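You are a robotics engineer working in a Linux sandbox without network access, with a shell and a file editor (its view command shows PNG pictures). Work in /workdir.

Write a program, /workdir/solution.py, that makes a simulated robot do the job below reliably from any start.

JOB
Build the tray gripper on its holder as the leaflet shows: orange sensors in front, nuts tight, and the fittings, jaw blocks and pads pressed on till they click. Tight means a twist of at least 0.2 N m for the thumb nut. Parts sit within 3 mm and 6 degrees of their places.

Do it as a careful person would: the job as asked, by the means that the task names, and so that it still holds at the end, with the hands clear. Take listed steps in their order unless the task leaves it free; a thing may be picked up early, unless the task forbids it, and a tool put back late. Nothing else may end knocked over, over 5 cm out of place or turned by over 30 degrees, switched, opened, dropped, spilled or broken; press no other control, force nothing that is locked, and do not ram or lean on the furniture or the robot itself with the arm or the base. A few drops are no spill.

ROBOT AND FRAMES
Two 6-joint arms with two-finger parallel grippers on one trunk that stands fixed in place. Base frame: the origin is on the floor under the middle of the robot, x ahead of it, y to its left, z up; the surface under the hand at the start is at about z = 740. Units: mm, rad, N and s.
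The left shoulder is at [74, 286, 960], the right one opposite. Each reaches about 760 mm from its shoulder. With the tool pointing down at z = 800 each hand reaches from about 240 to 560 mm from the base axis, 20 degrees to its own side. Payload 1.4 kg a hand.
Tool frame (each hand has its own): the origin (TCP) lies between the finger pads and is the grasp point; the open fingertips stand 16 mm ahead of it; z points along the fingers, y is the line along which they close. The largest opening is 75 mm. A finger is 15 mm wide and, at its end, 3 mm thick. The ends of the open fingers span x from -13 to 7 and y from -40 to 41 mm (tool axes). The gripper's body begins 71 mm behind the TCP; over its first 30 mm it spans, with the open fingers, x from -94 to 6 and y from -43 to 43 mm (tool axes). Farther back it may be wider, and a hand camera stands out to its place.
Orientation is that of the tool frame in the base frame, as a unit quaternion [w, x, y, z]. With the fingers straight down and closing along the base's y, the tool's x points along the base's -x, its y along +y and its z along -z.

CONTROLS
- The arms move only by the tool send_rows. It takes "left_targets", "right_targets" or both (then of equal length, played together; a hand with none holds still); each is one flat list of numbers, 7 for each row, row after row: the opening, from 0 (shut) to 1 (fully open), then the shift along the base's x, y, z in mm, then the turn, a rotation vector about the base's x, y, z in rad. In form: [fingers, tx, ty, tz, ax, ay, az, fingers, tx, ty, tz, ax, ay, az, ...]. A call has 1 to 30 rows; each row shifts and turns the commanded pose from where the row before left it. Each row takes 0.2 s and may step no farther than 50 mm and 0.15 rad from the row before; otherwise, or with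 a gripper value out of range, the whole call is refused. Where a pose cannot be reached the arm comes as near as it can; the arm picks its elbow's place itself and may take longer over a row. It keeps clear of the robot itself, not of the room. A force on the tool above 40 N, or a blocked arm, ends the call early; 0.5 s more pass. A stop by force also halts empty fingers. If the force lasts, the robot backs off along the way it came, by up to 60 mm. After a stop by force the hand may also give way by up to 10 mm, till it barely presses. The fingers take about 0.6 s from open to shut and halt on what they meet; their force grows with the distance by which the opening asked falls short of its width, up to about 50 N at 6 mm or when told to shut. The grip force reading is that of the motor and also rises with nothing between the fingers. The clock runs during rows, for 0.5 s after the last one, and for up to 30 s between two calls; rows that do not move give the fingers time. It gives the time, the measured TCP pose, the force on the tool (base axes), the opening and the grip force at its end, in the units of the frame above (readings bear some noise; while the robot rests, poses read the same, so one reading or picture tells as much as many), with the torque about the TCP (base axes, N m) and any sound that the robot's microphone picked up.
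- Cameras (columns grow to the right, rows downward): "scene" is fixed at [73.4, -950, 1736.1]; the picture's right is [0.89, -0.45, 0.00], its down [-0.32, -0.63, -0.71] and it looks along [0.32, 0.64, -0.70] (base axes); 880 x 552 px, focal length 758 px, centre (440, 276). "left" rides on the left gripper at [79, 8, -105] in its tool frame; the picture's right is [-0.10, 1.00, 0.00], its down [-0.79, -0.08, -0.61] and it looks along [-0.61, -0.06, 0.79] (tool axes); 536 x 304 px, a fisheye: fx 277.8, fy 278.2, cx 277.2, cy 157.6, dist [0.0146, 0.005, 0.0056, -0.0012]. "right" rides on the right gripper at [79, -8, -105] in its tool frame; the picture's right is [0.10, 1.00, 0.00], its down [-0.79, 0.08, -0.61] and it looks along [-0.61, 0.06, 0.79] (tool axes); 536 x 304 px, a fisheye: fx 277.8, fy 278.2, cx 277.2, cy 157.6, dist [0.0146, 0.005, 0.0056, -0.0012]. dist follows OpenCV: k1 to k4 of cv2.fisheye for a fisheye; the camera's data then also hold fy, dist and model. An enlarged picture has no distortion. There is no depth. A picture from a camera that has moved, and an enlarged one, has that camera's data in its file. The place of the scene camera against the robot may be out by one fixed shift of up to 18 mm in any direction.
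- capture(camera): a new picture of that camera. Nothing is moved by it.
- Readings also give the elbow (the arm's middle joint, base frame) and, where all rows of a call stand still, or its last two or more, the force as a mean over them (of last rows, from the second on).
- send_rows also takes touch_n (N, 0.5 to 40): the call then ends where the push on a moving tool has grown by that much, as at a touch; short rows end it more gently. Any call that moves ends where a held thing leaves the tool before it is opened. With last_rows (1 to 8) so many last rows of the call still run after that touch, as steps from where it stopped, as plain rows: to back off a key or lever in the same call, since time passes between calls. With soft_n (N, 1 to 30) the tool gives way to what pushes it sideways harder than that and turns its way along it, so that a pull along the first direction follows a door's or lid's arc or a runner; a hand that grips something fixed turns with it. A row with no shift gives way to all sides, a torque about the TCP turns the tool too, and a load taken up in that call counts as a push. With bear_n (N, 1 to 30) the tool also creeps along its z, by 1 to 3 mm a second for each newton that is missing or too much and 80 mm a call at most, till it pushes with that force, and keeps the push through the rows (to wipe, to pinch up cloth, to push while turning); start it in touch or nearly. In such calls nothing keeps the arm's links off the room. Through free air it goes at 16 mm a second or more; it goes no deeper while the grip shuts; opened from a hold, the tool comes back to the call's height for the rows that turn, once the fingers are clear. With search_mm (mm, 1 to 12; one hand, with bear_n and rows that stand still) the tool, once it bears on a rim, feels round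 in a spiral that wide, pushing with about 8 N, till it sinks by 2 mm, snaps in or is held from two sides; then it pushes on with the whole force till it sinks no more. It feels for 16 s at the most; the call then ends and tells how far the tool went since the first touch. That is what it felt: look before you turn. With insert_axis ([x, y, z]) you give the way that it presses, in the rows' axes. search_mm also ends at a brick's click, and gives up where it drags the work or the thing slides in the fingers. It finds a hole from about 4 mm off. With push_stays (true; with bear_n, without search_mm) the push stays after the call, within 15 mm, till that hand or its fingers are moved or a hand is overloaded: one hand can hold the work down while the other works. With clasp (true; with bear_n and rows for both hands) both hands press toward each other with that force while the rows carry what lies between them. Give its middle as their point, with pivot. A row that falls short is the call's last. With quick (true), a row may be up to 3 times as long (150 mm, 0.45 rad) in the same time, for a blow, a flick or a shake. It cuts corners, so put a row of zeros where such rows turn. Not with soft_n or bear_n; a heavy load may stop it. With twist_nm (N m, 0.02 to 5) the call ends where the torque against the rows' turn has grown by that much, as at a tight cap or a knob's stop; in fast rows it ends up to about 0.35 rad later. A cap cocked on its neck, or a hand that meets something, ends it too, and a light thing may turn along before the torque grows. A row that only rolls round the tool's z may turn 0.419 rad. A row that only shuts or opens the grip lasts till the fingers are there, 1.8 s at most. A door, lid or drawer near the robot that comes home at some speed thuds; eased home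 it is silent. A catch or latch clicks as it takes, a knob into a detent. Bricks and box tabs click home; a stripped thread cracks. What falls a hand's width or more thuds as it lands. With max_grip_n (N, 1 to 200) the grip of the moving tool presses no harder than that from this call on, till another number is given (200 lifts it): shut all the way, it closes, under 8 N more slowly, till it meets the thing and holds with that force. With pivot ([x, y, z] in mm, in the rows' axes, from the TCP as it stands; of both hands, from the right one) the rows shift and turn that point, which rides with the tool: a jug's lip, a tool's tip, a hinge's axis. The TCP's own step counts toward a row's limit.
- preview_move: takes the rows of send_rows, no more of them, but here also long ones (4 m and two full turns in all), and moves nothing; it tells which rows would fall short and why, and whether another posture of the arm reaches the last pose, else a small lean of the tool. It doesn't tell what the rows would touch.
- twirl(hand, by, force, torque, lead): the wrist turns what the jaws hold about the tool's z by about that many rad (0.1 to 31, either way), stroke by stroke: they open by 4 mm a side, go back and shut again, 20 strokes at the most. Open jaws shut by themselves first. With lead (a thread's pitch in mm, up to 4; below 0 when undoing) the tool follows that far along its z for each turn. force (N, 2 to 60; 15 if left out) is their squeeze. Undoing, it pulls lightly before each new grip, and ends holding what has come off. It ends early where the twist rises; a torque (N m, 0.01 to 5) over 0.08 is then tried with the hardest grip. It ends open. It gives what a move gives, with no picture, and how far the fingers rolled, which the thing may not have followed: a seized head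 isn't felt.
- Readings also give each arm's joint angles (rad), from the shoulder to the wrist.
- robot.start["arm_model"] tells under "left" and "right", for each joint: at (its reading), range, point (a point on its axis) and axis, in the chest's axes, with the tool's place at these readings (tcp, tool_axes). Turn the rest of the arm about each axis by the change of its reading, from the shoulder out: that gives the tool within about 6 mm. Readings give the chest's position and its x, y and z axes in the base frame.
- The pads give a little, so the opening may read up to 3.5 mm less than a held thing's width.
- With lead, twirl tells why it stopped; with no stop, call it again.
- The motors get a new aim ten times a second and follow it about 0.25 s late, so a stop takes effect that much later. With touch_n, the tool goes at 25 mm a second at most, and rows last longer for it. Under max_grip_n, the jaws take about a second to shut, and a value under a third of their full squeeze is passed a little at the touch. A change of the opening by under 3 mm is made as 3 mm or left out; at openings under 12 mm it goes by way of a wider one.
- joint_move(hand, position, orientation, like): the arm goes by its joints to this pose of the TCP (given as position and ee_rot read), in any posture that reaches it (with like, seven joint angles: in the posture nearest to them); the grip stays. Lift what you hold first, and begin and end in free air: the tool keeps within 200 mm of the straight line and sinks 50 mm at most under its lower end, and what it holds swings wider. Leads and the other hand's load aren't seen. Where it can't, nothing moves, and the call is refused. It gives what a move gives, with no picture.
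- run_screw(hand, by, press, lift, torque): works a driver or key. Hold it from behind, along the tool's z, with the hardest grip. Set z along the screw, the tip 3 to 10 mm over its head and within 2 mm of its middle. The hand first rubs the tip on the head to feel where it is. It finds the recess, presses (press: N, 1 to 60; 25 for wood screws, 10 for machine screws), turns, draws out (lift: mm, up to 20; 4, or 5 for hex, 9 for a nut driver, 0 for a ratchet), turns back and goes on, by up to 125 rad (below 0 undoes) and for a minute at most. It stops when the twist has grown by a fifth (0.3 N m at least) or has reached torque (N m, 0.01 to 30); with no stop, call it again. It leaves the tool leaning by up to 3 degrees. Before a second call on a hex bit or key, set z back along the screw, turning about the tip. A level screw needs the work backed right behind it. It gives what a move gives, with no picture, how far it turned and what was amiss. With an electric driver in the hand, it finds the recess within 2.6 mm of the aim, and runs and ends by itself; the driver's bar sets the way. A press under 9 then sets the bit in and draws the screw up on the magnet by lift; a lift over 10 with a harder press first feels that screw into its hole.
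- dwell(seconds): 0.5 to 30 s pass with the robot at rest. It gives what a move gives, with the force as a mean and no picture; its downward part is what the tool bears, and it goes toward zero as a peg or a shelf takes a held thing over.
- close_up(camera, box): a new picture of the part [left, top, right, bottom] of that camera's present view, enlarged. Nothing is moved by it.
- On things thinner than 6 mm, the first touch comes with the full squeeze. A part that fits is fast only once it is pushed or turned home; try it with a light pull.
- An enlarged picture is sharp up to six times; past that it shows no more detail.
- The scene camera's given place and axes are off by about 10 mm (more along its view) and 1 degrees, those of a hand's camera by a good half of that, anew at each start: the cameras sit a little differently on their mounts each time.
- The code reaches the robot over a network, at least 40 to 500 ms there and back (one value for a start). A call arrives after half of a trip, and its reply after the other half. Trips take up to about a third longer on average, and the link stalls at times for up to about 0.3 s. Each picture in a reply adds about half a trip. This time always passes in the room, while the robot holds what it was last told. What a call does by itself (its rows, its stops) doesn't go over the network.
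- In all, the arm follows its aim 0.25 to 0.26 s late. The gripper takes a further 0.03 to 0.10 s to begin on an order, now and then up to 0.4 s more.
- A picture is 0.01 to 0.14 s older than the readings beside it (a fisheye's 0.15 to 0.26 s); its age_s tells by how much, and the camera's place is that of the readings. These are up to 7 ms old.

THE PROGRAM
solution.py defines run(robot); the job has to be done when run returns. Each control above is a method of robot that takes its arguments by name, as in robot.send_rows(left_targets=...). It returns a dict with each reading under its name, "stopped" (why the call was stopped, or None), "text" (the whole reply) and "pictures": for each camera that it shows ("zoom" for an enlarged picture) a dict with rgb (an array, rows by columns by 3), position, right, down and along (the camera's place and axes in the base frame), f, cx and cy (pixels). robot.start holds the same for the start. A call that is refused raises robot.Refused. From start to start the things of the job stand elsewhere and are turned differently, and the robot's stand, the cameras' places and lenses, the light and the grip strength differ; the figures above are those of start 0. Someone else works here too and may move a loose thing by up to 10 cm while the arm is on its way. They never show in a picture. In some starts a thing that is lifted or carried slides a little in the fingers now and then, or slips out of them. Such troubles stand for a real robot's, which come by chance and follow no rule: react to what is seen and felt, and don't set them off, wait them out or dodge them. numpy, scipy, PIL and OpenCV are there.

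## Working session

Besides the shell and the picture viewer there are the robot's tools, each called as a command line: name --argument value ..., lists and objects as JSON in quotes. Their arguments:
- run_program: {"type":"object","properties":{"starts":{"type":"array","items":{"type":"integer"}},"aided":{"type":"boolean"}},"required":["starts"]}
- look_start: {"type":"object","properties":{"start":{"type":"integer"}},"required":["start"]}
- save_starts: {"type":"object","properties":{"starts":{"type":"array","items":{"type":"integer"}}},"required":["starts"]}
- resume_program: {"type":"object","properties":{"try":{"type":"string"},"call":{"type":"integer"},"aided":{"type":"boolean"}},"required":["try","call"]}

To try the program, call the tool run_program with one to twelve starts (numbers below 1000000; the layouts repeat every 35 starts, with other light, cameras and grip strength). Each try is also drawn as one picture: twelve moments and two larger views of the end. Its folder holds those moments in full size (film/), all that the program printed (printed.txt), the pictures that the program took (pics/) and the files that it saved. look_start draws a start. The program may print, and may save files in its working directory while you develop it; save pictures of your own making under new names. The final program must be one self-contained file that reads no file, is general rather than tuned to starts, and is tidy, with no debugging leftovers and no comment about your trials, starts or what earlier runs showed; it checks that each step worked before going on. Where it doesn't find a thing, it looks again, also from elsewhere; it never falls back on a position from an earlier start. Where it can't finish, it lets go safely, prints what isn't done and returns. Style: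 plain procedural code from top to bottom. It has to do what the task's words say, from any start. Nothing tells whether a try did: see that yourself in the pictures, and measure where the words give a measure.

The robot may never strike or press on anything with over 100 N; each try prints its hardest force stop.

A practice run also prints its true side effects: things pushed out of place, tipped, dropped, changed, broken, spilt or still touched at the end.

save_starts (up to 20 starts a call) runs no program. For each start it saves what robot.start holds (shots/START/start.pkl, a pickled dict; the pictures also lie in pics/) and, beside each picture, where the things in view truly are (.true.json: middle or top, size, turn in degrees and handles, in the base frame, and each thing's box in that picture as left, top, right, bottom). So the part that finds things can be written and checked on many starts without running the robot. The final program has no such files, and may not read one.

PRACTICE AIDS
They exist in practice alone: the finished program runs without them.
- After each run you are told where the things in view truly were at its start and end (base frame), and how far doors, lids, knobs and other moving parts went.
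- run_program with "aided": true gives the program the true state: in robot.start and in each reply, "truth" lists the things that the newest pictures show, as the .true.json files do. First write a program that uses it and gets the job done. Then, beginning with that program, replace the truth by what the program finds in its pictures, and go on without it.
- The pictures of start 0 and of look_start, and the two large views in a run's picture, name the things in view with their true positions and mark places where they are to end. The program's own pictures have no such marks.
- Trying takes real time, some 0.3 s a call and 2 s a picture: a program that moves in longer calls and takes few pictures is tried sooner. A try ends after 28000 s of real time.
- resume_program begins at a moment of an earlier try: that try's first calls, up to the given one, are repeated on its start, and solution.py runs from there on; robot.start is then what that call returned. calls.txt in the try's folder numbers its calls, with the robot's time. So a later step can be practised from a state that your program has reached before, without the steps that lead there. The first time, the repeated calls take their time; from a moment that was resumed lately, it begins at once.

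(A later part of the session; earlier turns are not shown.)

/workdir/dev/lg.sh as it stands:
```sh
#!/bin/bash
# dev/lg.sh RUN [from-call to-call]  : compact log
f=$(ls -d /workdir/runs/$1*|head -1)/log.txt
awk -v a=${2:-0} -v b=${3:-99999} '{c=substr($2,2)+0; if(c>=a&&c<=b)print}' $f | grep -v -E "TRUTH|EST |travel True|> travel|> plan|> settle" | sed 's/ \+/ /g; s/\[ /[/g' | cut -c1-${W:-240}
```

resume_program --try "014_start0" --call 238

```text
start 0: the program ran to its end; ended at 686 s after 139 calls; force stops 0; side effects: grip sensor is still touched; grip sensor does not stay where it was left; picture: runs/015_start0/film.png
truly, at the start (base frame, mm): adapter plate middle [550.0, 69.0, 745.0], turned 164.0 degrees; gripper head middle [370.0, 222.0, 760.0], turned 110.0 degrees; dowel pin middle [256.0, -340.0, 755.0], turned 124.0 degrees; finger plate middle [490.0, -243.0, 799.0], turned -90.0 degrees; lock pin middle [435.0, -374.0, 764.0], turned 90.0 degrees; tray sensor middle [301.0, -354.0, 768.0], turned -90.0 degrees; rubber buffer middle [252.0, -224.0, 757.0], turned -43.0 degrees; dowel pin middle [384.0, -195.0, 755.0], turned 56.0 degrees; finger plate middle [490.0, -287.0, 799.0], turned -90.0 degrees; lock pin middle [435.0, -426.0, 764.0], turned 90.0 degrees; tray sensor middle [349.0, -354.0, 768.0], turned -90.0 degrees; rubber buffer middle [527.0, -151.0, 756.0], turned -81.0 degrees; thumb nut middle [318.0, -47.0, 747.0], turned -47.0 degrees; air fitting middle [301.0, -306.0, 763.0], turned -90.0 degrees; jaw block middle [586.0, 166.0, 756.0], turned -90.0 degrees; finger pad middle [567.0, -321.0, 749.0], turned 140.0 degrees
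truly, at the end (base frame, mm): adapter plate middle [430.0, -49.0, 785.0], turned -90.0 degrees; gripper head middle [430.0, -49.0, 810.0], turned -90.0 degrees; finger plate middle [490.0, -243.0, 799.0], turned -90.0 degrees; lock pin middle [435.0, -374.0, 764.0], turned 90.0 degrees; tray sensor middle [301.0, -354.0, 768.0], turned -90.0 degrees; rubber buffer middle [477.0, 25.0, 858.0], turned 34.0 degrees; finger plate middle [490.0, -287.0, 799.0], turned -90.0 degrees; lock pin middle [435.0, -426.0, 764.0], turned 90.0 degrees; tray sensor middle [382.0, -126.0, 877.0], turned -49.0 degrees; rubber buffer middle [476.0, -125.0, 858.0], turned -92.0 degrees; thumb nut middle [430.0, -92.0, 829.0], turned -54.0 degrees; air fitting middle [424.0, -35.0, 827.0], turned 6.0 degrees; jaw block middle [429.0, -124.0, 838.0], turned -91.0 degrees; finger pad middle [567.0, -321.0, 749.0], turned 140.0 degrees; thumb nut middle [430.0, -8.0, 829.0], turned 104.0 degrees; air fitting middle [423.0, -63.0, 827.0], turned -15.0 degrees
Traceback (most recent call last):
  File "solution.py", line 1926, in run
    main()
    ~~~~^^
  File "solution.py", line 1936, in main
    build()
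    ~~~~~^^
  File "solution.py", line 1814, in build
    if not fit_part(step):
           ~~~~~~~~^^^^^^
  File "solution.py", line 1901, in w
    try: r=f(*a,**k)
           ~^^^^^^^^
  File "solution.py", line 1799, in fit_part
    elif install(arm, step, inverse(seat) @ leg["target"]):
         ~~~~~~~^^^^^^^^^^^^^^^^^^^^^^^^^^^^^^^^^^^^^^^^^^
  File "solution.py", line 1932, in install
    if not _inst(*a): raise Exception('install failed')
                      ^^^^^^^^^^^^^^^^^^^^^^^^^^^^^^^^^
Exception: install failed

missing []
real 504 s, clock 686, calls 139, pics 38
```

```bash
cd /workdir && W=200 dev/lg.sh 015 | grep -v -E "fit (holder|stand|block|plate|pad|adapter|rack|nut)" | sed -E 's/ T \[[^]]*\]//' | awk '/> take/{t=1} /< take/{t=0} !(t&&/send_/)' | head -300
```

```text
 197.0 c0 RESUME (np.float64(0.2236067977499901), '/workdir/snaps/k462.0_16933_13078.pkl')
 197.0 c0 > survey
 197.0 c0 < survey None 
 197.0 c0 SNAP call 0
 197.0 c0 > fit_part fitting
 197.2 c0 < plan leg [303. -310. 763.] cost2.4 right w14.9 finalTrue [429.4 -69.1 810.3] yaw74.1 tilt0.0
 197.3 c0 < plan leg [351. -311. 763.] cost2.3 right w14.9 finalTrue [429.4 -69.1 810.3] yaw74.1 tilt0.0
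 197.3 c0 > take fitting leg
 203.0 c2 PIC 1 r zoom f979
 203.1 c2 fit sensor n26 e1.00 c1.00 s0.7 [-0.4 0.3 -0.1] 0.5deg
 203.1 c2 fit fitting n58 e0.98 c1.00 s0.4 [-0.3 -0.1 0.2] 0.4deg
 206.5 c4 PIC 2 r zoom f994
 206.5 c4 fit fitting n22 e1.00 c0.73 s0.5 [-0.2 -0.1 0.1] 0.1deg
 206.6 c4 fit fitting n59 e0.95 c1.00 s0.9 [-0.3 -0.2 0.2] 0.2deg
 211.3 c8 < take True 
 211.3 c8 > install right fitting [0. 0. 0.] yaw75.0 tilt0.0
 211.3 c8 > enter right fitting [0. 0. 0.] yaw75.0 tilt0.0
 215.7 c9 send_ r n15 o0 [74.5 242.2 66.8] -> t478.8 [422.6, -64.8, 872.0] F [0.8, 0.4, -0.3] gap 15.2 50.3 
 217.9 c10 PIC 3 r zoom f987
 218.0 c10 fit head n45 e0.89 c0.91 s0.8 [0. -0. -0.3] 0.1deg
 218.1 c10 fit fitting n53 e0.89 c1.00 s2.1 [-0.1 -0.2 -0.2] 1.0deg
 220.2 c11 PIC 4 l zoom f1068
 220.3 c11 fit head n240 e0.83 c1.00 s2.9 [-0.1 -0.3 -0.4] 0.0deg
 220.4 c11 fit fitting n32 e0.81 c1.00 s0.5 [-0.1 -0.1 -0.1] 0.5deg
 220.4 c11 fit fitting wide n32 e0.84 c1.00 s0.3 [-0.1 -0.1 -0.2] 0.6deg
 222.2 c12 send_ r n2 o0 [2.4 2.1 -10.6] -> t481.3 [425.0, -63.2, 861.6] F [-0.6, -0.2, 0.5] gap 15.2 49.9 
 223.8 c13 PIC 5 r zoom f990
 223.8 c13 fit head n30 e0.90 c0.91 s4.9 [0.1 -1.3 0.4] 0.2deg
 225.3 c14 send_ r n2 o0 [0.2 -0.2 -1. ] -> t483.1 [424.7, -63.1, 860.6] F [-0.6, 0.8, -0.4] gap 15.2 49.7 
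 226.7 c15 send_ r n2 o0 [-0.3 -0.3 -0.6] -> t484.2 [424.7, -63.4, 859.7] F [-0.4, 0.1, 0.4] gap 15.2 50.1 
 226.7 c15 > push_in right fitting 5
 228.9 c16 send_ r n8 o0 [-0. 0. -23.8] {'touch_n': 5} -> t486.2 [425.2, -63.2, 848.5] F [-1.6, -0.7, 0.2] gap 15.2 49.7 row 6: TOUCH 
 228.9 c16 < push_in 2.63 [0.8 0.5 2.6] yaw75.2 tilt0.1
 228.9 c16 < enter True 
 228.9 c16 > press_home right fitting 0
 228.9 c16 > push_in right fitting 12
 230.6 c17 send_ r n5 o0 [-0. 0. -21.] {'touch_n': 12} -> t487.5 [425.0, -63.5, 848.1] F [-1.9, 0.0, -0.7] gap 15.2 50.1 row 3: TOUCH 
 230.6 c17 < push_in 1.85 [0.5 0.3 1.8] yaw75.2 tilt0.1
 230.6 c17 > push_in right fitting 17
 233.2 c18 send_ r n6 o0 [-0. 0. -26.2] {'touch_n': 17} -> t489.0 [424.9, -63.7, 847.7] F [-1.4, -0.5, 0.7] gap 15.2 49.7 row 4: TOUCH 
 233.2 c18 < push_in 1.4 [0.4 0.1 1.4] yaw75.2 tilt0.1
 233.2 c18 > push_in right fitting 22
 236.1 c19 send_ r n8 o0 [-0. 0. -31.8] {'touch_n': 22} -> t490.8 [425.0, -63.4, 846.2] F [-0.2, -0.4, 0.8] gap 15.2 49.6 row 5: TOUCH {'heard': 'snap'}
 236.1 c19 TEXT heard: snap
 236.1 c19 < push_in -0.11 [0.6 0.3 -0.1] yaw75.1 tilt0.3
 236.1 c19 < press_home True 
 237.1 c20 send_ r n1 o25 [0. 0. 0.] -> t491.9 [425.4, -63.2, 844.9] F [-1.2, -0.8, 0.3] gap 25.2 0.0 
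 238.0 c21 send_ r n5 o25 [-1.5 -6.1 41.4] -> t493.6 [424.3, -69.2, 885.0] F [0.4, -0.1, -0.2] gap 25.2 0.1 
 238.0 c21 > seated right fitting fitting [0. 0. 0.] yaw75.0 tilt0.0
 238.0 c21 > look_at_seat right fitting fitting arr
 239.6 c22 PIC 6 r zoom f965
 239.6 c22 fit head n38 e0.82 c1.00 s0.8 [-0.2 0. 0.2] 0.1deg
 239.7 c22 fit fitting n58 e0.91 c1.00 s0.8 [-0. -0.6 1. ] 0.9deg
 239.7 c22 < look_at_seat True [0. -0. 0.1] yaw75.0 tilt0.3
 239.7 c22 < seated True [0. -0. 0.1] yaw75.0 tilt0.3
 239.7 c22 < install True 
 239.7 c22 < fit_part True 
 239.7 c22 SNAP call 21
 239.7 c22 > fit_part fitting
 239.9 c22 < plan leg [303. -310. 763.] cost2.4 right w14.9 finalTrue [429.9 -41.2 810.3] yaw74.1 tilt0.0
 239.9 c22 > take fitting leg
 244.4 c24 PIC 7 r zoom f980
 244.4 c24 fit sensor n35 e0.89 c0.85 s2.6 [0.2 0.3 -0. ] 0.3deg
 244.5 c24 fit sensor n15 e0.93 c0.73 s0.4 [0. -0.1 0.1] 0.1deg
 244.5 c24 fit fitting n59 e0.92 c1.00 s2.1 [-0.2 0.3 0.3] 0.5deg
 247.6 c26 PIC 8 r zoom f995
 247.7 c26 fit fitting n59 e0.90 c1.00 s0.8 [-0.1 -0.1 0.2] 0.4deg
 251.1 c29 < take True 
 251.1 c29 > install right fitting [0. 0. 0.] yaw75.0 tilt0.0
 251.1 c29 > enter right fitting [0. 0. 0.] yaw75.0 tilt0.0
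 257.0 c30 send_ r n19 o0 [123.7 272.8 67.1] -> t509.7 [423.5, -35.6, 872.7] F [-0.6, 0.1, -0.4] gap 14.0 49.9 
 258.6 c31 PIC 9 r zoom f985
 258.6 c31 fit head n49 e0.84 c1.00 s1.0 [0. 0.1 -0.2] 0.2deg
 258.7 c31 fit fitting n57 e0.89 c1.00 s1.6 [-0.2 -0.1 1. ] 0.5deg
 258.7 c31 fit fitting n42 e0.95 c1.00 s1.4 [0.1 0.3 0.1] 1.0deg
 260.7 c32 PIC 10 l zoom f1097
 260.9 c32 fit head n235 e0.80 c1.00 s3.3 [-0.2 -0.3 -0.3] 0.0deg
 261.0 c32 fit fitting n26 e0.69 c1.00 s1.0 [-0.2 -0.3 -0. ] 0.2deg
 261.0 c32 fit fitting wide n27 e0.85 c1.00 s0.7 [-0.4 -1.6 -0.6] 4.6deg
 263.0 c33 send_ r n2 o0 [2.2 0.9 -10.1] -> t512.2 [426.4, -34.3, 860.9] F [1.5, 1.0, 0.1] gap 14.0 49.6 
 264.6 c34 PIC 11 r zoom f986
 264.7 c34 fit head n54 e0.91 c1.00 s2.6 [-0. 0.5 -1. ] 0.2deg
 264.8 c34 fit fitting n58 e0.98 c1.00 s1.0 [-0.2 -0.2 0.7] 0.3deg
 266.5 c35 send_ r n2 o0 [-0.4 -0.4 1.2] -> t514.0 [425.6, -35.0, 862.3] F [1.1, 0.4, 0.0] gap 14.0 49.6 
 267.8 c36 send_ r n2 o0 [-1.2 -0. 0.5] -> t515.2 [424.5, -34.9, 862.3] F [0.6, 0.0, -0.7] gap 14.0 50.1 
 267.8 c36 > push_in right fitting 5
 271.5 c37 send_ r n8 o0 [-0. 0. -23.3] {'touch_n': 5} -> t517.5 [424.7, -35.5, 848.6] F [1.0, 1.4, 1.9] gap 14.0 49.6 row 8: TOUCH 
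 271.5 c37 < push_in 0.22 [0.6 -0.7 0.2] yaw75.0 tilt0.3
 271.5 c37 < enter True 
 271.5 c37 > press_home right fitting 1
 271.5 c37 > push_in right fitting 12
 274.1 c38 send_ r n5 o0 [-0. 0. -18.6] {'touch_n': 12} -> t518.9 [424.5, -35.2, 848.3] F [-1.7, 0.0, 0.0] gap 14.0 50.2 row 4: TOUCH 
 274.1 c38 < push_in -0.08 [0.6 -0.7 -0.1] yaw74.9 tilt0.3
 274.1 c38 > push_in right fitting 17
 277.0 c39 send_ r n6 o0 [-0. 0. -24.3] {'touch_n': 17} -> t520.5 [424.9, -35.2, 847.1] F [0.4, 1.3, 0.2] gap 14.0 49.5 row 4: TOUCH {'heard': 'snap'}
 277.0 c39 TEXT heard: snap
 277.0 c39 < push_in -1.27 [0.8 -0.4 -1.3] yaw74.8 tilt0.2
 277.0 c39 < press_home True 
 278.5 c40 send_ r n1 o25 [0. 0. 0.] -> t521.6 [424.9, -34.8, 846.3] F [-1.3, -0.5, 0.0] gap 24.8 0.1 
 280.0 c41 send_ r n5 o25 [-2.6 -8.9 40.8] -> t523.4 [421.5, -43.3, 887.6] F [1.8, 0.3, -0.1] gap 24.8 0.1 
 280.0 c41 > seated right fitting fitting [0. 0. 0.] yaw75.0 tilt0.0
 280.0 c41 > look_at_seat right fitting fitting arr
 281.5 c42 PIC 12 r zoom f960
 281.6 c42 fit head n73 e0.86 c0.94 s3.1 [0. 1. -1.1] 0.1deg
 281.6 c42 fit fitting n58 e0.91 c1.00 s0.8 [-0.2 -0.1 0.7] 0.3deg
 281.7 c42 fit fitting n58 e0.93 c1.00 s0.9 [-0. -0.5 0.9] 1.2deg
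 281.7 c42 < look_at_seat True [0. 0. 0.1] yaw75.0 tilt0.3
 281.7 c42 < seated True [0. 0. 0.1] yaw75.0 tilt0.3
 281.7 c42 < install True 
 281.7 c42 < fit_part True 
 281.7 c42 SNAP call 41
 281.7 c42 > fit_part jaw
 281.9 c42 < plan leg [521. 239. 756.] cost4.1 left w24 finalTrue [434.4 -130.3 822.3] yaw-0.9 tilt0.0
 281.9 c42 < plan leg [595. 158. 756.] cost4.1 left w24 finalTrue [434.4 -130.3 822.3] yaw-0.9 tilt0.0
 281.9 c42 > take jaw leg
 288.3 c45 PIC 13 l zoom f809
 288.4 c45 fit jaw n136 e0.76 c1.00 s13.4 [1.6 3.3 -1.5] 1.0deg
 288.4 c45 fit jaw wide n136 e0.79 c1.00 s2.0 [1.7 3.3 -1.5] 1.0deg
 291.8 c47 PIC 14 l zoom f837
 291.9 c47 fit jaw n136 e0.80 c1.00 s3.1 [-0.4 -0.9 0.2] 0.1deg
 291.9 c47 fit jaw wide n136 e0.80 c1.00 s0.1 [-0.4 -0.9 0.2] 0.1deg
 297.2 c51 < take True 
 297.2 c51 > install left jaw [0. 0. 0.] yaw0.0 tilt0.0
 297.2 c51 > enter left jaw [0. 0. 0.] yaw0.0 tilt0.0
 303.5 c52 send_ l n15 o0 [-150.5 -289.1 81.1] -> t543.0 [424.8, -119.0, 873.0] F [-0.2, -1.2, -1.7] gap 24.0 50.1 
 305.1 c53 PIC 15 l zoom f826
 305.2 c53 fit jaw n121 e0.82 c1.00 s2.0 [-0.4 -0.2 -0.4] 0.2deg
 305.3 c53 fit jaw wide n121 e0.83 c1.00 s1.3 [-0.2 -0.2 -0.5] 0.1deg
 307.3 c54 PIC 16 r zoom f1262
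 307.4 c54 fit head n195 e0.82 c0.81 s4.9 [0.3 1.1 -0.4] 0.3deg
 307.4 c54 fit jaw n76 e0.93 c1.00 s7.3 [-0.4 -0.7 -1.7] 0.6deg
 307.5 c54 fit fitting n39 e0.82 c1.00 s0.2 [0.1 0.1 -0.1] 0.1deg
 307.5 c54 fit jaw n141 e0.84 c1.00 s8.3 [0.1 1.3 -1.1] 0.5deg
 307.6 c54 fit jaw wide n141 e0.84 c1.00 s2.4 [0.1 1.3 -1.1] 0.5deg
 309.3 c55 send_ l n2 o0 [1.1 0.9 -6.6] -> t545.5 [425.7, -118.1, 867.7] F [0.3, -1.4, -1.6] gap 24.0 49.6 
 310.7 c56 PIC 17 l zoom f824
 312.3 c57 send_ l n2 o0 [0.4 0.2 -2.6] -> t547.2 [426.5, -118.4, 865.8] F [-1.4, 0.7, -1.2] gap 24.0 49.7 
 314.3 c58 send_ l n2 o0 [-0.4 1. -2.3] -> t548.5 [426.4, -117.7, 862.4] F [-1.3, 3.0, -1.6] gap 24.0 49.4 
 314.3 c58 > push_in left jaw 5
 316.5 c59 send_ l n7 o0 [-0. -0. -18.7] {'touch_n': 5} -> t549.8 [425.1, -118.1, 859.9] F [-0.1, 0.7, -2.4] gap 24.0 49.7 row 3: TOUCH 
 316.5 c59 < push_in 6.01 [-1.4 -0.6 6. ] yaw-0.3 tilt0.5
 357.2 c60 send_ l n2 o0 [0. 0. 0.] {'bear_n': 9, 'search_mm': 4, 'insert_axis': [-0.0, -0.0, -1.0]} -> t567.5 [426.6, -118.0, 853.7] F [-2.2, -0.8, 8.1] gap 24.0 49.6 {'the left
 357.2 c60 TEXT the left tool went since the first touch: [0.0, -0.3, 0.0]
 357.2 c60 > push_in left jaw 5
 360.5 c61 send_ l n4 o0 [-0. -0. -11.2] {'touch_n': 5} -> t568.7 [425.6, -117.9, 854.2] F [-2.3, 3.3, 2.0] gap 24.0 49.9 row 3: TOUCH 
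 360.5 c61 < push_in 0.72 [-0.5 -0. 0.7] yaw-0.5 tilt0.6
 360.5 c61 < enter True 
 360.5 c61 > press_home left jaw 2
 360.5 c61 > push_in left jaw 12
 363.7 c62 send_ l n5 o0 [-0. -0. -19.1] {'touch_n': 12} -> t570.1 [425.5, -117.7, 854.4] F [-1.4, 2.6, 0.1] gap 24.0 50.0 row 3: TOUCH 
 363.7 c62 < push_in 0.53 [-0.9 0.1 0.5] yaw-0.6 tilt0.6
 363.7 c62 > push_in left jaw 17
 367.0 c63 send_ l n6 o0 [-0. -0. -24.9] {'touch_n': 17} -> t571.8 [425.5, -118.3, 853.5] F [-2.2, 3.1, -1.3] gap 24.0 50.4 row 4: TOUCH {'heard': 'snap'}
 367.0 c63 TEXT heard: snap
 367.0 c63 < push_in 0.42 [-0.1 -0.2 0.4] yaw-0.2 tilt0.7
 367.0 c63 < press_home True 
 368.6 c64 send_ l n1 o34 [0. 0. 0.] -> t572.7 [425.7, -118.1, 852.0] F [-0.7, 0.9, -0.4] gap 33.6 0.1 
 370.0 c65 send_ l n5 o34 [-24.7 0.2 33.8] -> t574.4 [401.3, -118.1, 884.4] F [1.2, -0.2, -0.3] gap 33.6 0.1 
 370.0 c65 > seated left jaw jaw [0. 0. 0.] yaw0.0 tilt0.0
 370.0 c65 > look_at_seat left jaw jaw arr
 371.5 c66 PIC 18 l zoom f902
 371.5 c66 fit head n15 e0.87 c1.00 s2.3 [-1.7 -0.5 -0.5] 0.4deg
 371.6 c66 fit jaw n136 e0.79 c1.00 s2.0 [0.2 -0.4 0.3] 0.4deg
 371.6 c66 fit jaw wide n136 e0.78 c1.00 s0.4 [0.4 -0.4 0.2] 0.4deg
 371.6 c66 < look_at_seat True [0.1 -0.2 0.3] yaw-0.3 tilt0.1
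 371.6 c66 < seated True [0.1 -0.2 0.3] yaw-0.3 tilt0.1
 371.6 c66 < install True 
 371.6 c66 < fit_part True 
 371.6 c66 SNAP call 65
 371.6 c66 > fit_part jaw
 371.7 c66 < plan leg [520. 239. 756.] cost2.3 left w24 finalTrue [437.2 20.2 822.3] yaw-0.9 tilt0.1
 371.7 c66 > take jaw leg
 376.2 c68 PIC 19 l zoom f703
 376.2 c68 fit jaw n136 e0.82 c1.00 s10.7 [-2. 0.5 -2. ] 0.3deg
 376.3 c68 fit jaw wide n136 e0.83 c1.00 s2.9 [-2. 0.5 -2. ] 0.2deg
 379.4 c70 PIC 20 l zoom f608
 379.4 c70 fit jaw n136 e0.78 c1.00 s18.1 [0.8 1.9 -0.1] 0.4deg
 379.4 c70 fit jaw wide n136 e0.79 c1.00 s0.3 [0.9 1.9 -0.1] 0.4deg
 384.8 c74 < take True 
 384.8 c74 > install left jaw [0. 0. 0.] yaw0.0 tilt0.0
 384.8 c74 > enter left jaw [0. 0. 0.] yaw0.0 tilt0.0
 388.7 c75 send_ l n11 o0 [-78.5 -215.1 77.5] -> t589.6 [429.2, 31.4, 879.2] F [1.6, -2.0, -2.3] gap 24.0 50.2 
 390.3 c76 PIC 21 l zoom f598
 390.4 c76 fit head n49 e0.96 c1.00 s0.6 [-0.1 0.2 0.1] 0.1deg
 390.5 c76 fit fitting n59 e0.95 c1.00 s0.8 [-0.1 0.2 0.1] 0.6deg
 390.5 c76 fit jaw n122 e0.82 c1.00 s1.4 [0.3 -0.1 -0.5] 0.2deg
 390.6 c76 fit jaw wide n122 e0.82 c1.00 s0.6 [0.3 -0.1 -0.6] 0.2deg
 392.9 c77 PIC 22 r zoom f1129
 393.0 c77 fit head n113 e0.84 c1.00 s3.5 [0.4 0.2 -0.3] 0.3deg
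 393.0 c77 fit jaw n86 e0.77 c1.00 s1.5 [0.2 0.3 -0.3] 0.4deg
 393.1 c77 fit fitting n60 e0.85 c0.96 s1.1 [0. -0. -0.2] 0.3deg
 393.1 c77 fit jaw n144 e0.89 c1.00 s2.4 [0.3 0.8 -0.8] 0.4deg
 395.5 c78 send_ l n2 o0 [-0.6 -1.5 -9.2] -> t592.2 [428.9, 30.8, 869.8] F [2.5, -1.8, -1.5] gap 24.0 50.2 
 397.2 c79 PIC 23 l zoom f604
 397.2 c79 fit head n44 e0.95 c0.91 s17.0 [-0.3 -1.4 0.5] 0.2deg
 397.3 c79 fit fitting n59 e1.00 c1.00 s3.6 [-0.3 -0.3 0.4] 0.2deg
 399.2 c80 send_ l n2 o0 [-0.6 -1.2 -0.3] -> t594.0 [428.2, 30.0, 869.1] F [1.0, 0.1, -2.2] gap 24.0 50.2 
 400.5 c81 send_ l n2 o0 [0.2 -0.1 -0.6] -> t595.2 [428.8, 29.4, 870.1] F [-1.5, 0.9, -2.2] gap 24.0 49.6 
 400.5 c81 > push_in left jaw 5
 403.7 c82 send_ l n8 o0 [-0. -0. -23.2] {'touch_n': 5} -> t597.2 [428.1, 29.2, 858.1] F [-1.5, 1.7, -1.4] gap 24.0 50.5 row 6: TOUCH 
 403.7 c82 < push_in 1.24 [-0.2 -1. 1.2] yaw0.0 tilt0.2
 403.7 c82 < enter True 
 403.7 c82 > press_home left jaw 3
 403.7 c82 > push_in left jaw 12
 406.6 c83 send_ l n5 o0 [-0. -0. -19.6] {'touch_n': 12} -> t598.6 [428.1, 29.1, 857.8] F [-2.1, 0.7, 0.5] gap 24.0 50.0 row 3: TOUCH 
 406.6 c83 < push_in 0.94 [-0.2 -1.1 0.9] yaw0.0 tilt0.2
 406.6 c83 > push_in left jaw 17
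 410.6 c84 send_ l n6 o0 [-0. -0. -25.3] {'touch_n': 17} -> t600.1 [428.3, 29.4, 856.6] F [-2.1, 2.1, -0.8] gap 24.0 49.8 row 4: TOUCH {'heard': 'snap'}
 410.6 c84 TEXT heard: snap
 410.6 c84 < push_in -0.44 [-0.1 -0.9 -0.4] yaw-0.0 tilt0.3
 410.6 c84 < press_home True 
 412.0 c85 send_ l n1 o34 [0. 0. 0.] -> t601.2 [428.6, 28.4, 856.3] F [-1.3, 0.5, -0.7] gap 33.6 0.0 
 413.4 c86 send_ l n5 o34 [-6.3 0.3 41.4] -> t603.0 [422.4, 29.0, 895.0] F [0.8, 0.8, -0.2] gap 33.6 0.1 
 413.4 c86 > seated left jaw jaw [0. 0. 0.] yaw0.0 tilt0.0
 413.4 c86 > look_at_seat left jaw jaw arr
 414.8 c87 PIC 24 l zoom f699
 414.9 c87 fit head n48 e0.96 c1.00 s2.8 [-0.2 0.5 -0.2] 0.1deg
 414.9 c87 fit fitting n58 e0.93 c1.00 s0.8 [-0.2 0. 0.1] 0.3deg
 415.0 c87 fit jaw n136 e0.81 c1.00 s0.2 [0.2 0.1 -0.1] 0.3deg
 415.0 c87 fit jaw wide n136 e0.81 c1.00 s0.0 [0.2 0.1 -0.1] 0.3deg
 415.0 c87 < look_at_seat True [0. 0. -0.] yaw-0.1 tilt0.3
 415.0 c87 < seated True [0. 0. -0.] yaw-0.1 tilt0.3
 415.0 c87 < install True 
 415.0 c87 < fit_part True 
 415.0 c87 SNAP call 86
 415.0 c87 > fit_part buffer
 415.1 c87 < plan leg [256. -227. 756.] cost2.7 right w16 finalTrue [481.9 -130.8 840.6] yaw-1.3 tilt0.1
 415.2 c87 < plan leg [532. -158. 756.] cost2.6 right w16 finalTrue [481.9 -130.8 840.6] yaw-1.3 tilt0.1
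 415.2 c87 > take buffer leg
 422.2 c90 PIC 25 r zoom f980
 422.3 c90 fit buffer n72 e0.69 c1.00 s3.9 [-0.1 -1.6 -0.2] 0.4deg
 422.3 c90 fit buffer wide n73 e0.73 c1.00 s0.4 [-0.2 -1.6 -0.2] 0.9deg
 425.1 c92 PIC 26 r zoom f995
 425.2 c92 fit buffer n75 e0.72 c1.00 s6.5 [-0.3 -0.8 -0.9] 0.3deg
 425.2 c92 fit buffer wide n74 e0.65 c1.00 s1.4 [-0.6 -0.8 -1.4] 2.3deg
 429.4 c96 < take True 
 429.4 c96 > install right buffer [0. 0. 0.] yaw0.0 tilt0.0
 429.4 c96 > enter right buffer [0. 0. 0.] yaw0.0 tilt0.0
 432.0 c97 send_ r n10 o0 [-50.3 26.7 98.4] -> t621.8 [476.7, -123.9, 901.7] F [0.7, 0.5, 0.5] gap 14.4 49.9 
 433.4 c98 PIC 27 r zoom f986
 433.4 c98 fit jaw n42 e0.86 c1.00 s0.7 [0.2 0.1 -0.5] 0.2deg
 433.4 c98 fit buffer n46 e0.50 c1.00 s4.2 [-0.6 0.1 0.6] 1.9deg
 433.5 c98 fit buffer wide n46 e0.65 c1.00 s1.0 [-1.8 0. 2. ] 1.8deg
 435.2 c99 PIC 28 l zoom f1162
 435.4 c99 fit head n68 e0.78 c1.00 s11.3 [-1.1 -0.5 -0.4] 0.5deg
 435.4 c99 fit buffer n47 e0.64 c1.00 s3.0 [1.4 0.2 -1.1] 1.2deg
 435.5 c99 fit buffer wide n48 e0.65 c1.00 s0.8 [1.4 -0. -2. ] 2.2deg
 437.3 c100 send_ r n2 o0 [-0.5 0.1 -10.4] -> t624.3 [476.5, -124.1, 891.3] F [1.2, 0.5, -0.1] gap 14.4 49.5 
 438.6 c101 PIC 29 r zoom f990
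 438.7 c101 fit jaw n31 e0.94 c1.00 s0.6 [0.4 0.2 -0.3] 0.1deg
 440.2 c102 send_ r n2 o0 [-0. 0.4 -0.9] -> t626.0 [475.9, -124.4, 890.5] F [2.5, 0.9, 0.0] gap 14.4 49.9 
 441.2 c103 send_ r n2 o0 [0.4 0.9 -0.3] -> t627.1 [476.1, -123.5, 890.8] F [-1.3, 0.0, -0.9] gap 14.4 49.3 
 441.2 c103 > push_in right buffer 5
 442.6 c104 send_ r n9 o0 [-0.1 0. -26.7] {'touch_n': 5} -> t628.6 [476.3, -123.9, 887.5] F [-1.9, -0.3, -1.2] gap 14.4 50.2 row 4: TOUCH 
 442.6 c104 < push_in 13.45 [-0.1 -0.3 13.5] yaw0.1 tilt0.4
 446.4 c105 send_ r n2 o0 [0. 0. 0.] {'bear_n': 9, 'search_mm': 4, 'insert_axis': [-0.0, 0.0, -1.0]} -> t631.6 [475.8, -124.1, 875.1] F [0.6, 0.8, 0.8] gap 14.4 49.8 row 2: it sank
 446.4 c105 TEXT the right tool went since the first touch: [-0.5, -0.4, -11.4]
 446.4 c105 > push_in right buffer 5
 448.8 c106 send_ r n4 o0 [-0. 0. -11.1] {'touch_n': 5} -> t632.9 [475.7, -124.2, 875.5] F [-0.9, -0.5, 0.0] gap 14.4 50.3 row 3: TOUCH 
 448.8 c106 < push_in 1.46 [-0.4 -0.5 1.5] yaw0.1 tilt0.7
 448.8 c106 < enter True 
 450.0 c107 send_ r n1 o26 [0. 0. 0.] -> t634.0 [475.7, -124.2, 875.3] F [0.2, -0.7, 0.9] gap 26.4 0.3 
 451.3 c108 send_ r n5 o26 [-8. -0.2 41.1] -> t635.7 [467.7, -124.8, 913.6] F [0.4, -0.1, -1.1] gap 26.4 0.1 
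 451.3 c108 > seated right buffer buffer [0. 0. 0.] yaw0.0 tilt0.0
 451.3 c108 > look_at_seat right buffer buffer arr
 452.7 c109 PIC 30 r zoom f965
 452.7 c109 fit jaw n33 e0.91 c1.00 s1.0 [0.5 -0.1 -0.5] 0.1deg
 452.8 c109 fit buffer n61 e0.79 c1.00 s1.4 [0.3 0.1 0.6] 0.5deg
 452.8 c109 fit buffer wide n61 e0.77 c1.00 s0.2 [0.2 0.1 0.6] 0.4deg
 452.8 c109 < look_at_seat True [0.1 0. 0.4] yaw-0.0 tilt0.7
 452.8 c109 < seated True [0.1 0. 0.4] yaw-0.0 tilt0.7
 452.8 c109 < install True 
 452.8 c109 < fit_part True 
 452.8 c109 SNAP call 108
 452.8 c109 > fit_part buffer
 452.9 c109 < plan leg [256. -227. 756.] cost3.3 left w16 finalTrue [484.2 19.7 840.1] yaw-1.0 tilt0.3
 452.9 c109 > take buffer leg
 459.9 c112 PIC 31 l zoom f986
 460.0 c112 fit buffer n76 e0.64 c1.00 s27.7 [-0.7 -0.9 1.4] 0.4deg
 460.1 c112 fit buffer wide n76 e0.72 c1.00 s1.4 [-0.8 -0.1 0.8] 3.8deg
 463.3 c114 PIC 32 l zoom f996
 463.3 c114 fit buffer n78 e0.79 c1.00 s16.9 [-1.6 -0.5 2.1] 0.2deg
 463.3 c114 fit buffer wide n76 e0.68 c1.00 s4.1 [-1.5 -1.2 2.6] 3.5deg
 467.4 c118 < take True 
 467.4 c118 > install left buffer [0. 0. 0.] yaw0.0 tilt0.0
 467.4 c118 > enter left buffer [0. 0. 0.] yaw0.0 tilt0.0
 471.7 c119 send_ l n19 o0 [218.8 242.6 94.8] -> t657.2 [472.6, 25.9, 899.7] F [0.1, 0.5, 0.3] gap 14.8 49.7 
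 473.1 c120 PIC 33 l zoom f995
 473.2 c120 fit jaw n43 e0.93 c1.00 s3.0 [-0.8 1.4 -0.4] 0.4deg
 473.2 c120 fit buffer n47 e0.47 c1.00 s3.1 [-0.6 -0.3 0.7] 0.7deg
 473.2 c120 fit buffer wide n44 e0.82 c1.00 s8.0 [-0.9 -0.3 1.6] 10.9deg
 474.9 c121 PIC 34 r zoom f1266
 475.0 c121 fit head n45 e0.49 c0.33 s10.9 [-3.4 -1.6 -5. ] 0.8deg
 475.0 c121 fit head wobble n48 e0.48 c0.40 s2.4 [-3.2 -2. -5. ] 0.9deg
 475.0 c121 fit jaw n168 e0.86 c1.00 s9.8 [-3. -0.8 -5.9] 0.8deg
 475.0 c121 fit jaw n98 e0.77 c1.00 s3.1 [-0.1 0.7 0. ] 0.3deg
 475.1 c121 fit fitting n61 e0.75 c1.00 s0.9 [-0.1 -0.1 -0.2] 0.2deg
 475.1 c121 fit fitting n60 e0.92 c1.00 s0.5 [-0. 0. -0.2] 0.3deg
 475.2 c121 fit buffer n39 e0.49 c0.80 s1.4 [0.6 -0. -0.8] 0.3deg
 475.2 c121 fit buffer wide n37 e0.59 c1.00 s2.0 [1.2 -0.1 -0.7] 6.4deg
```

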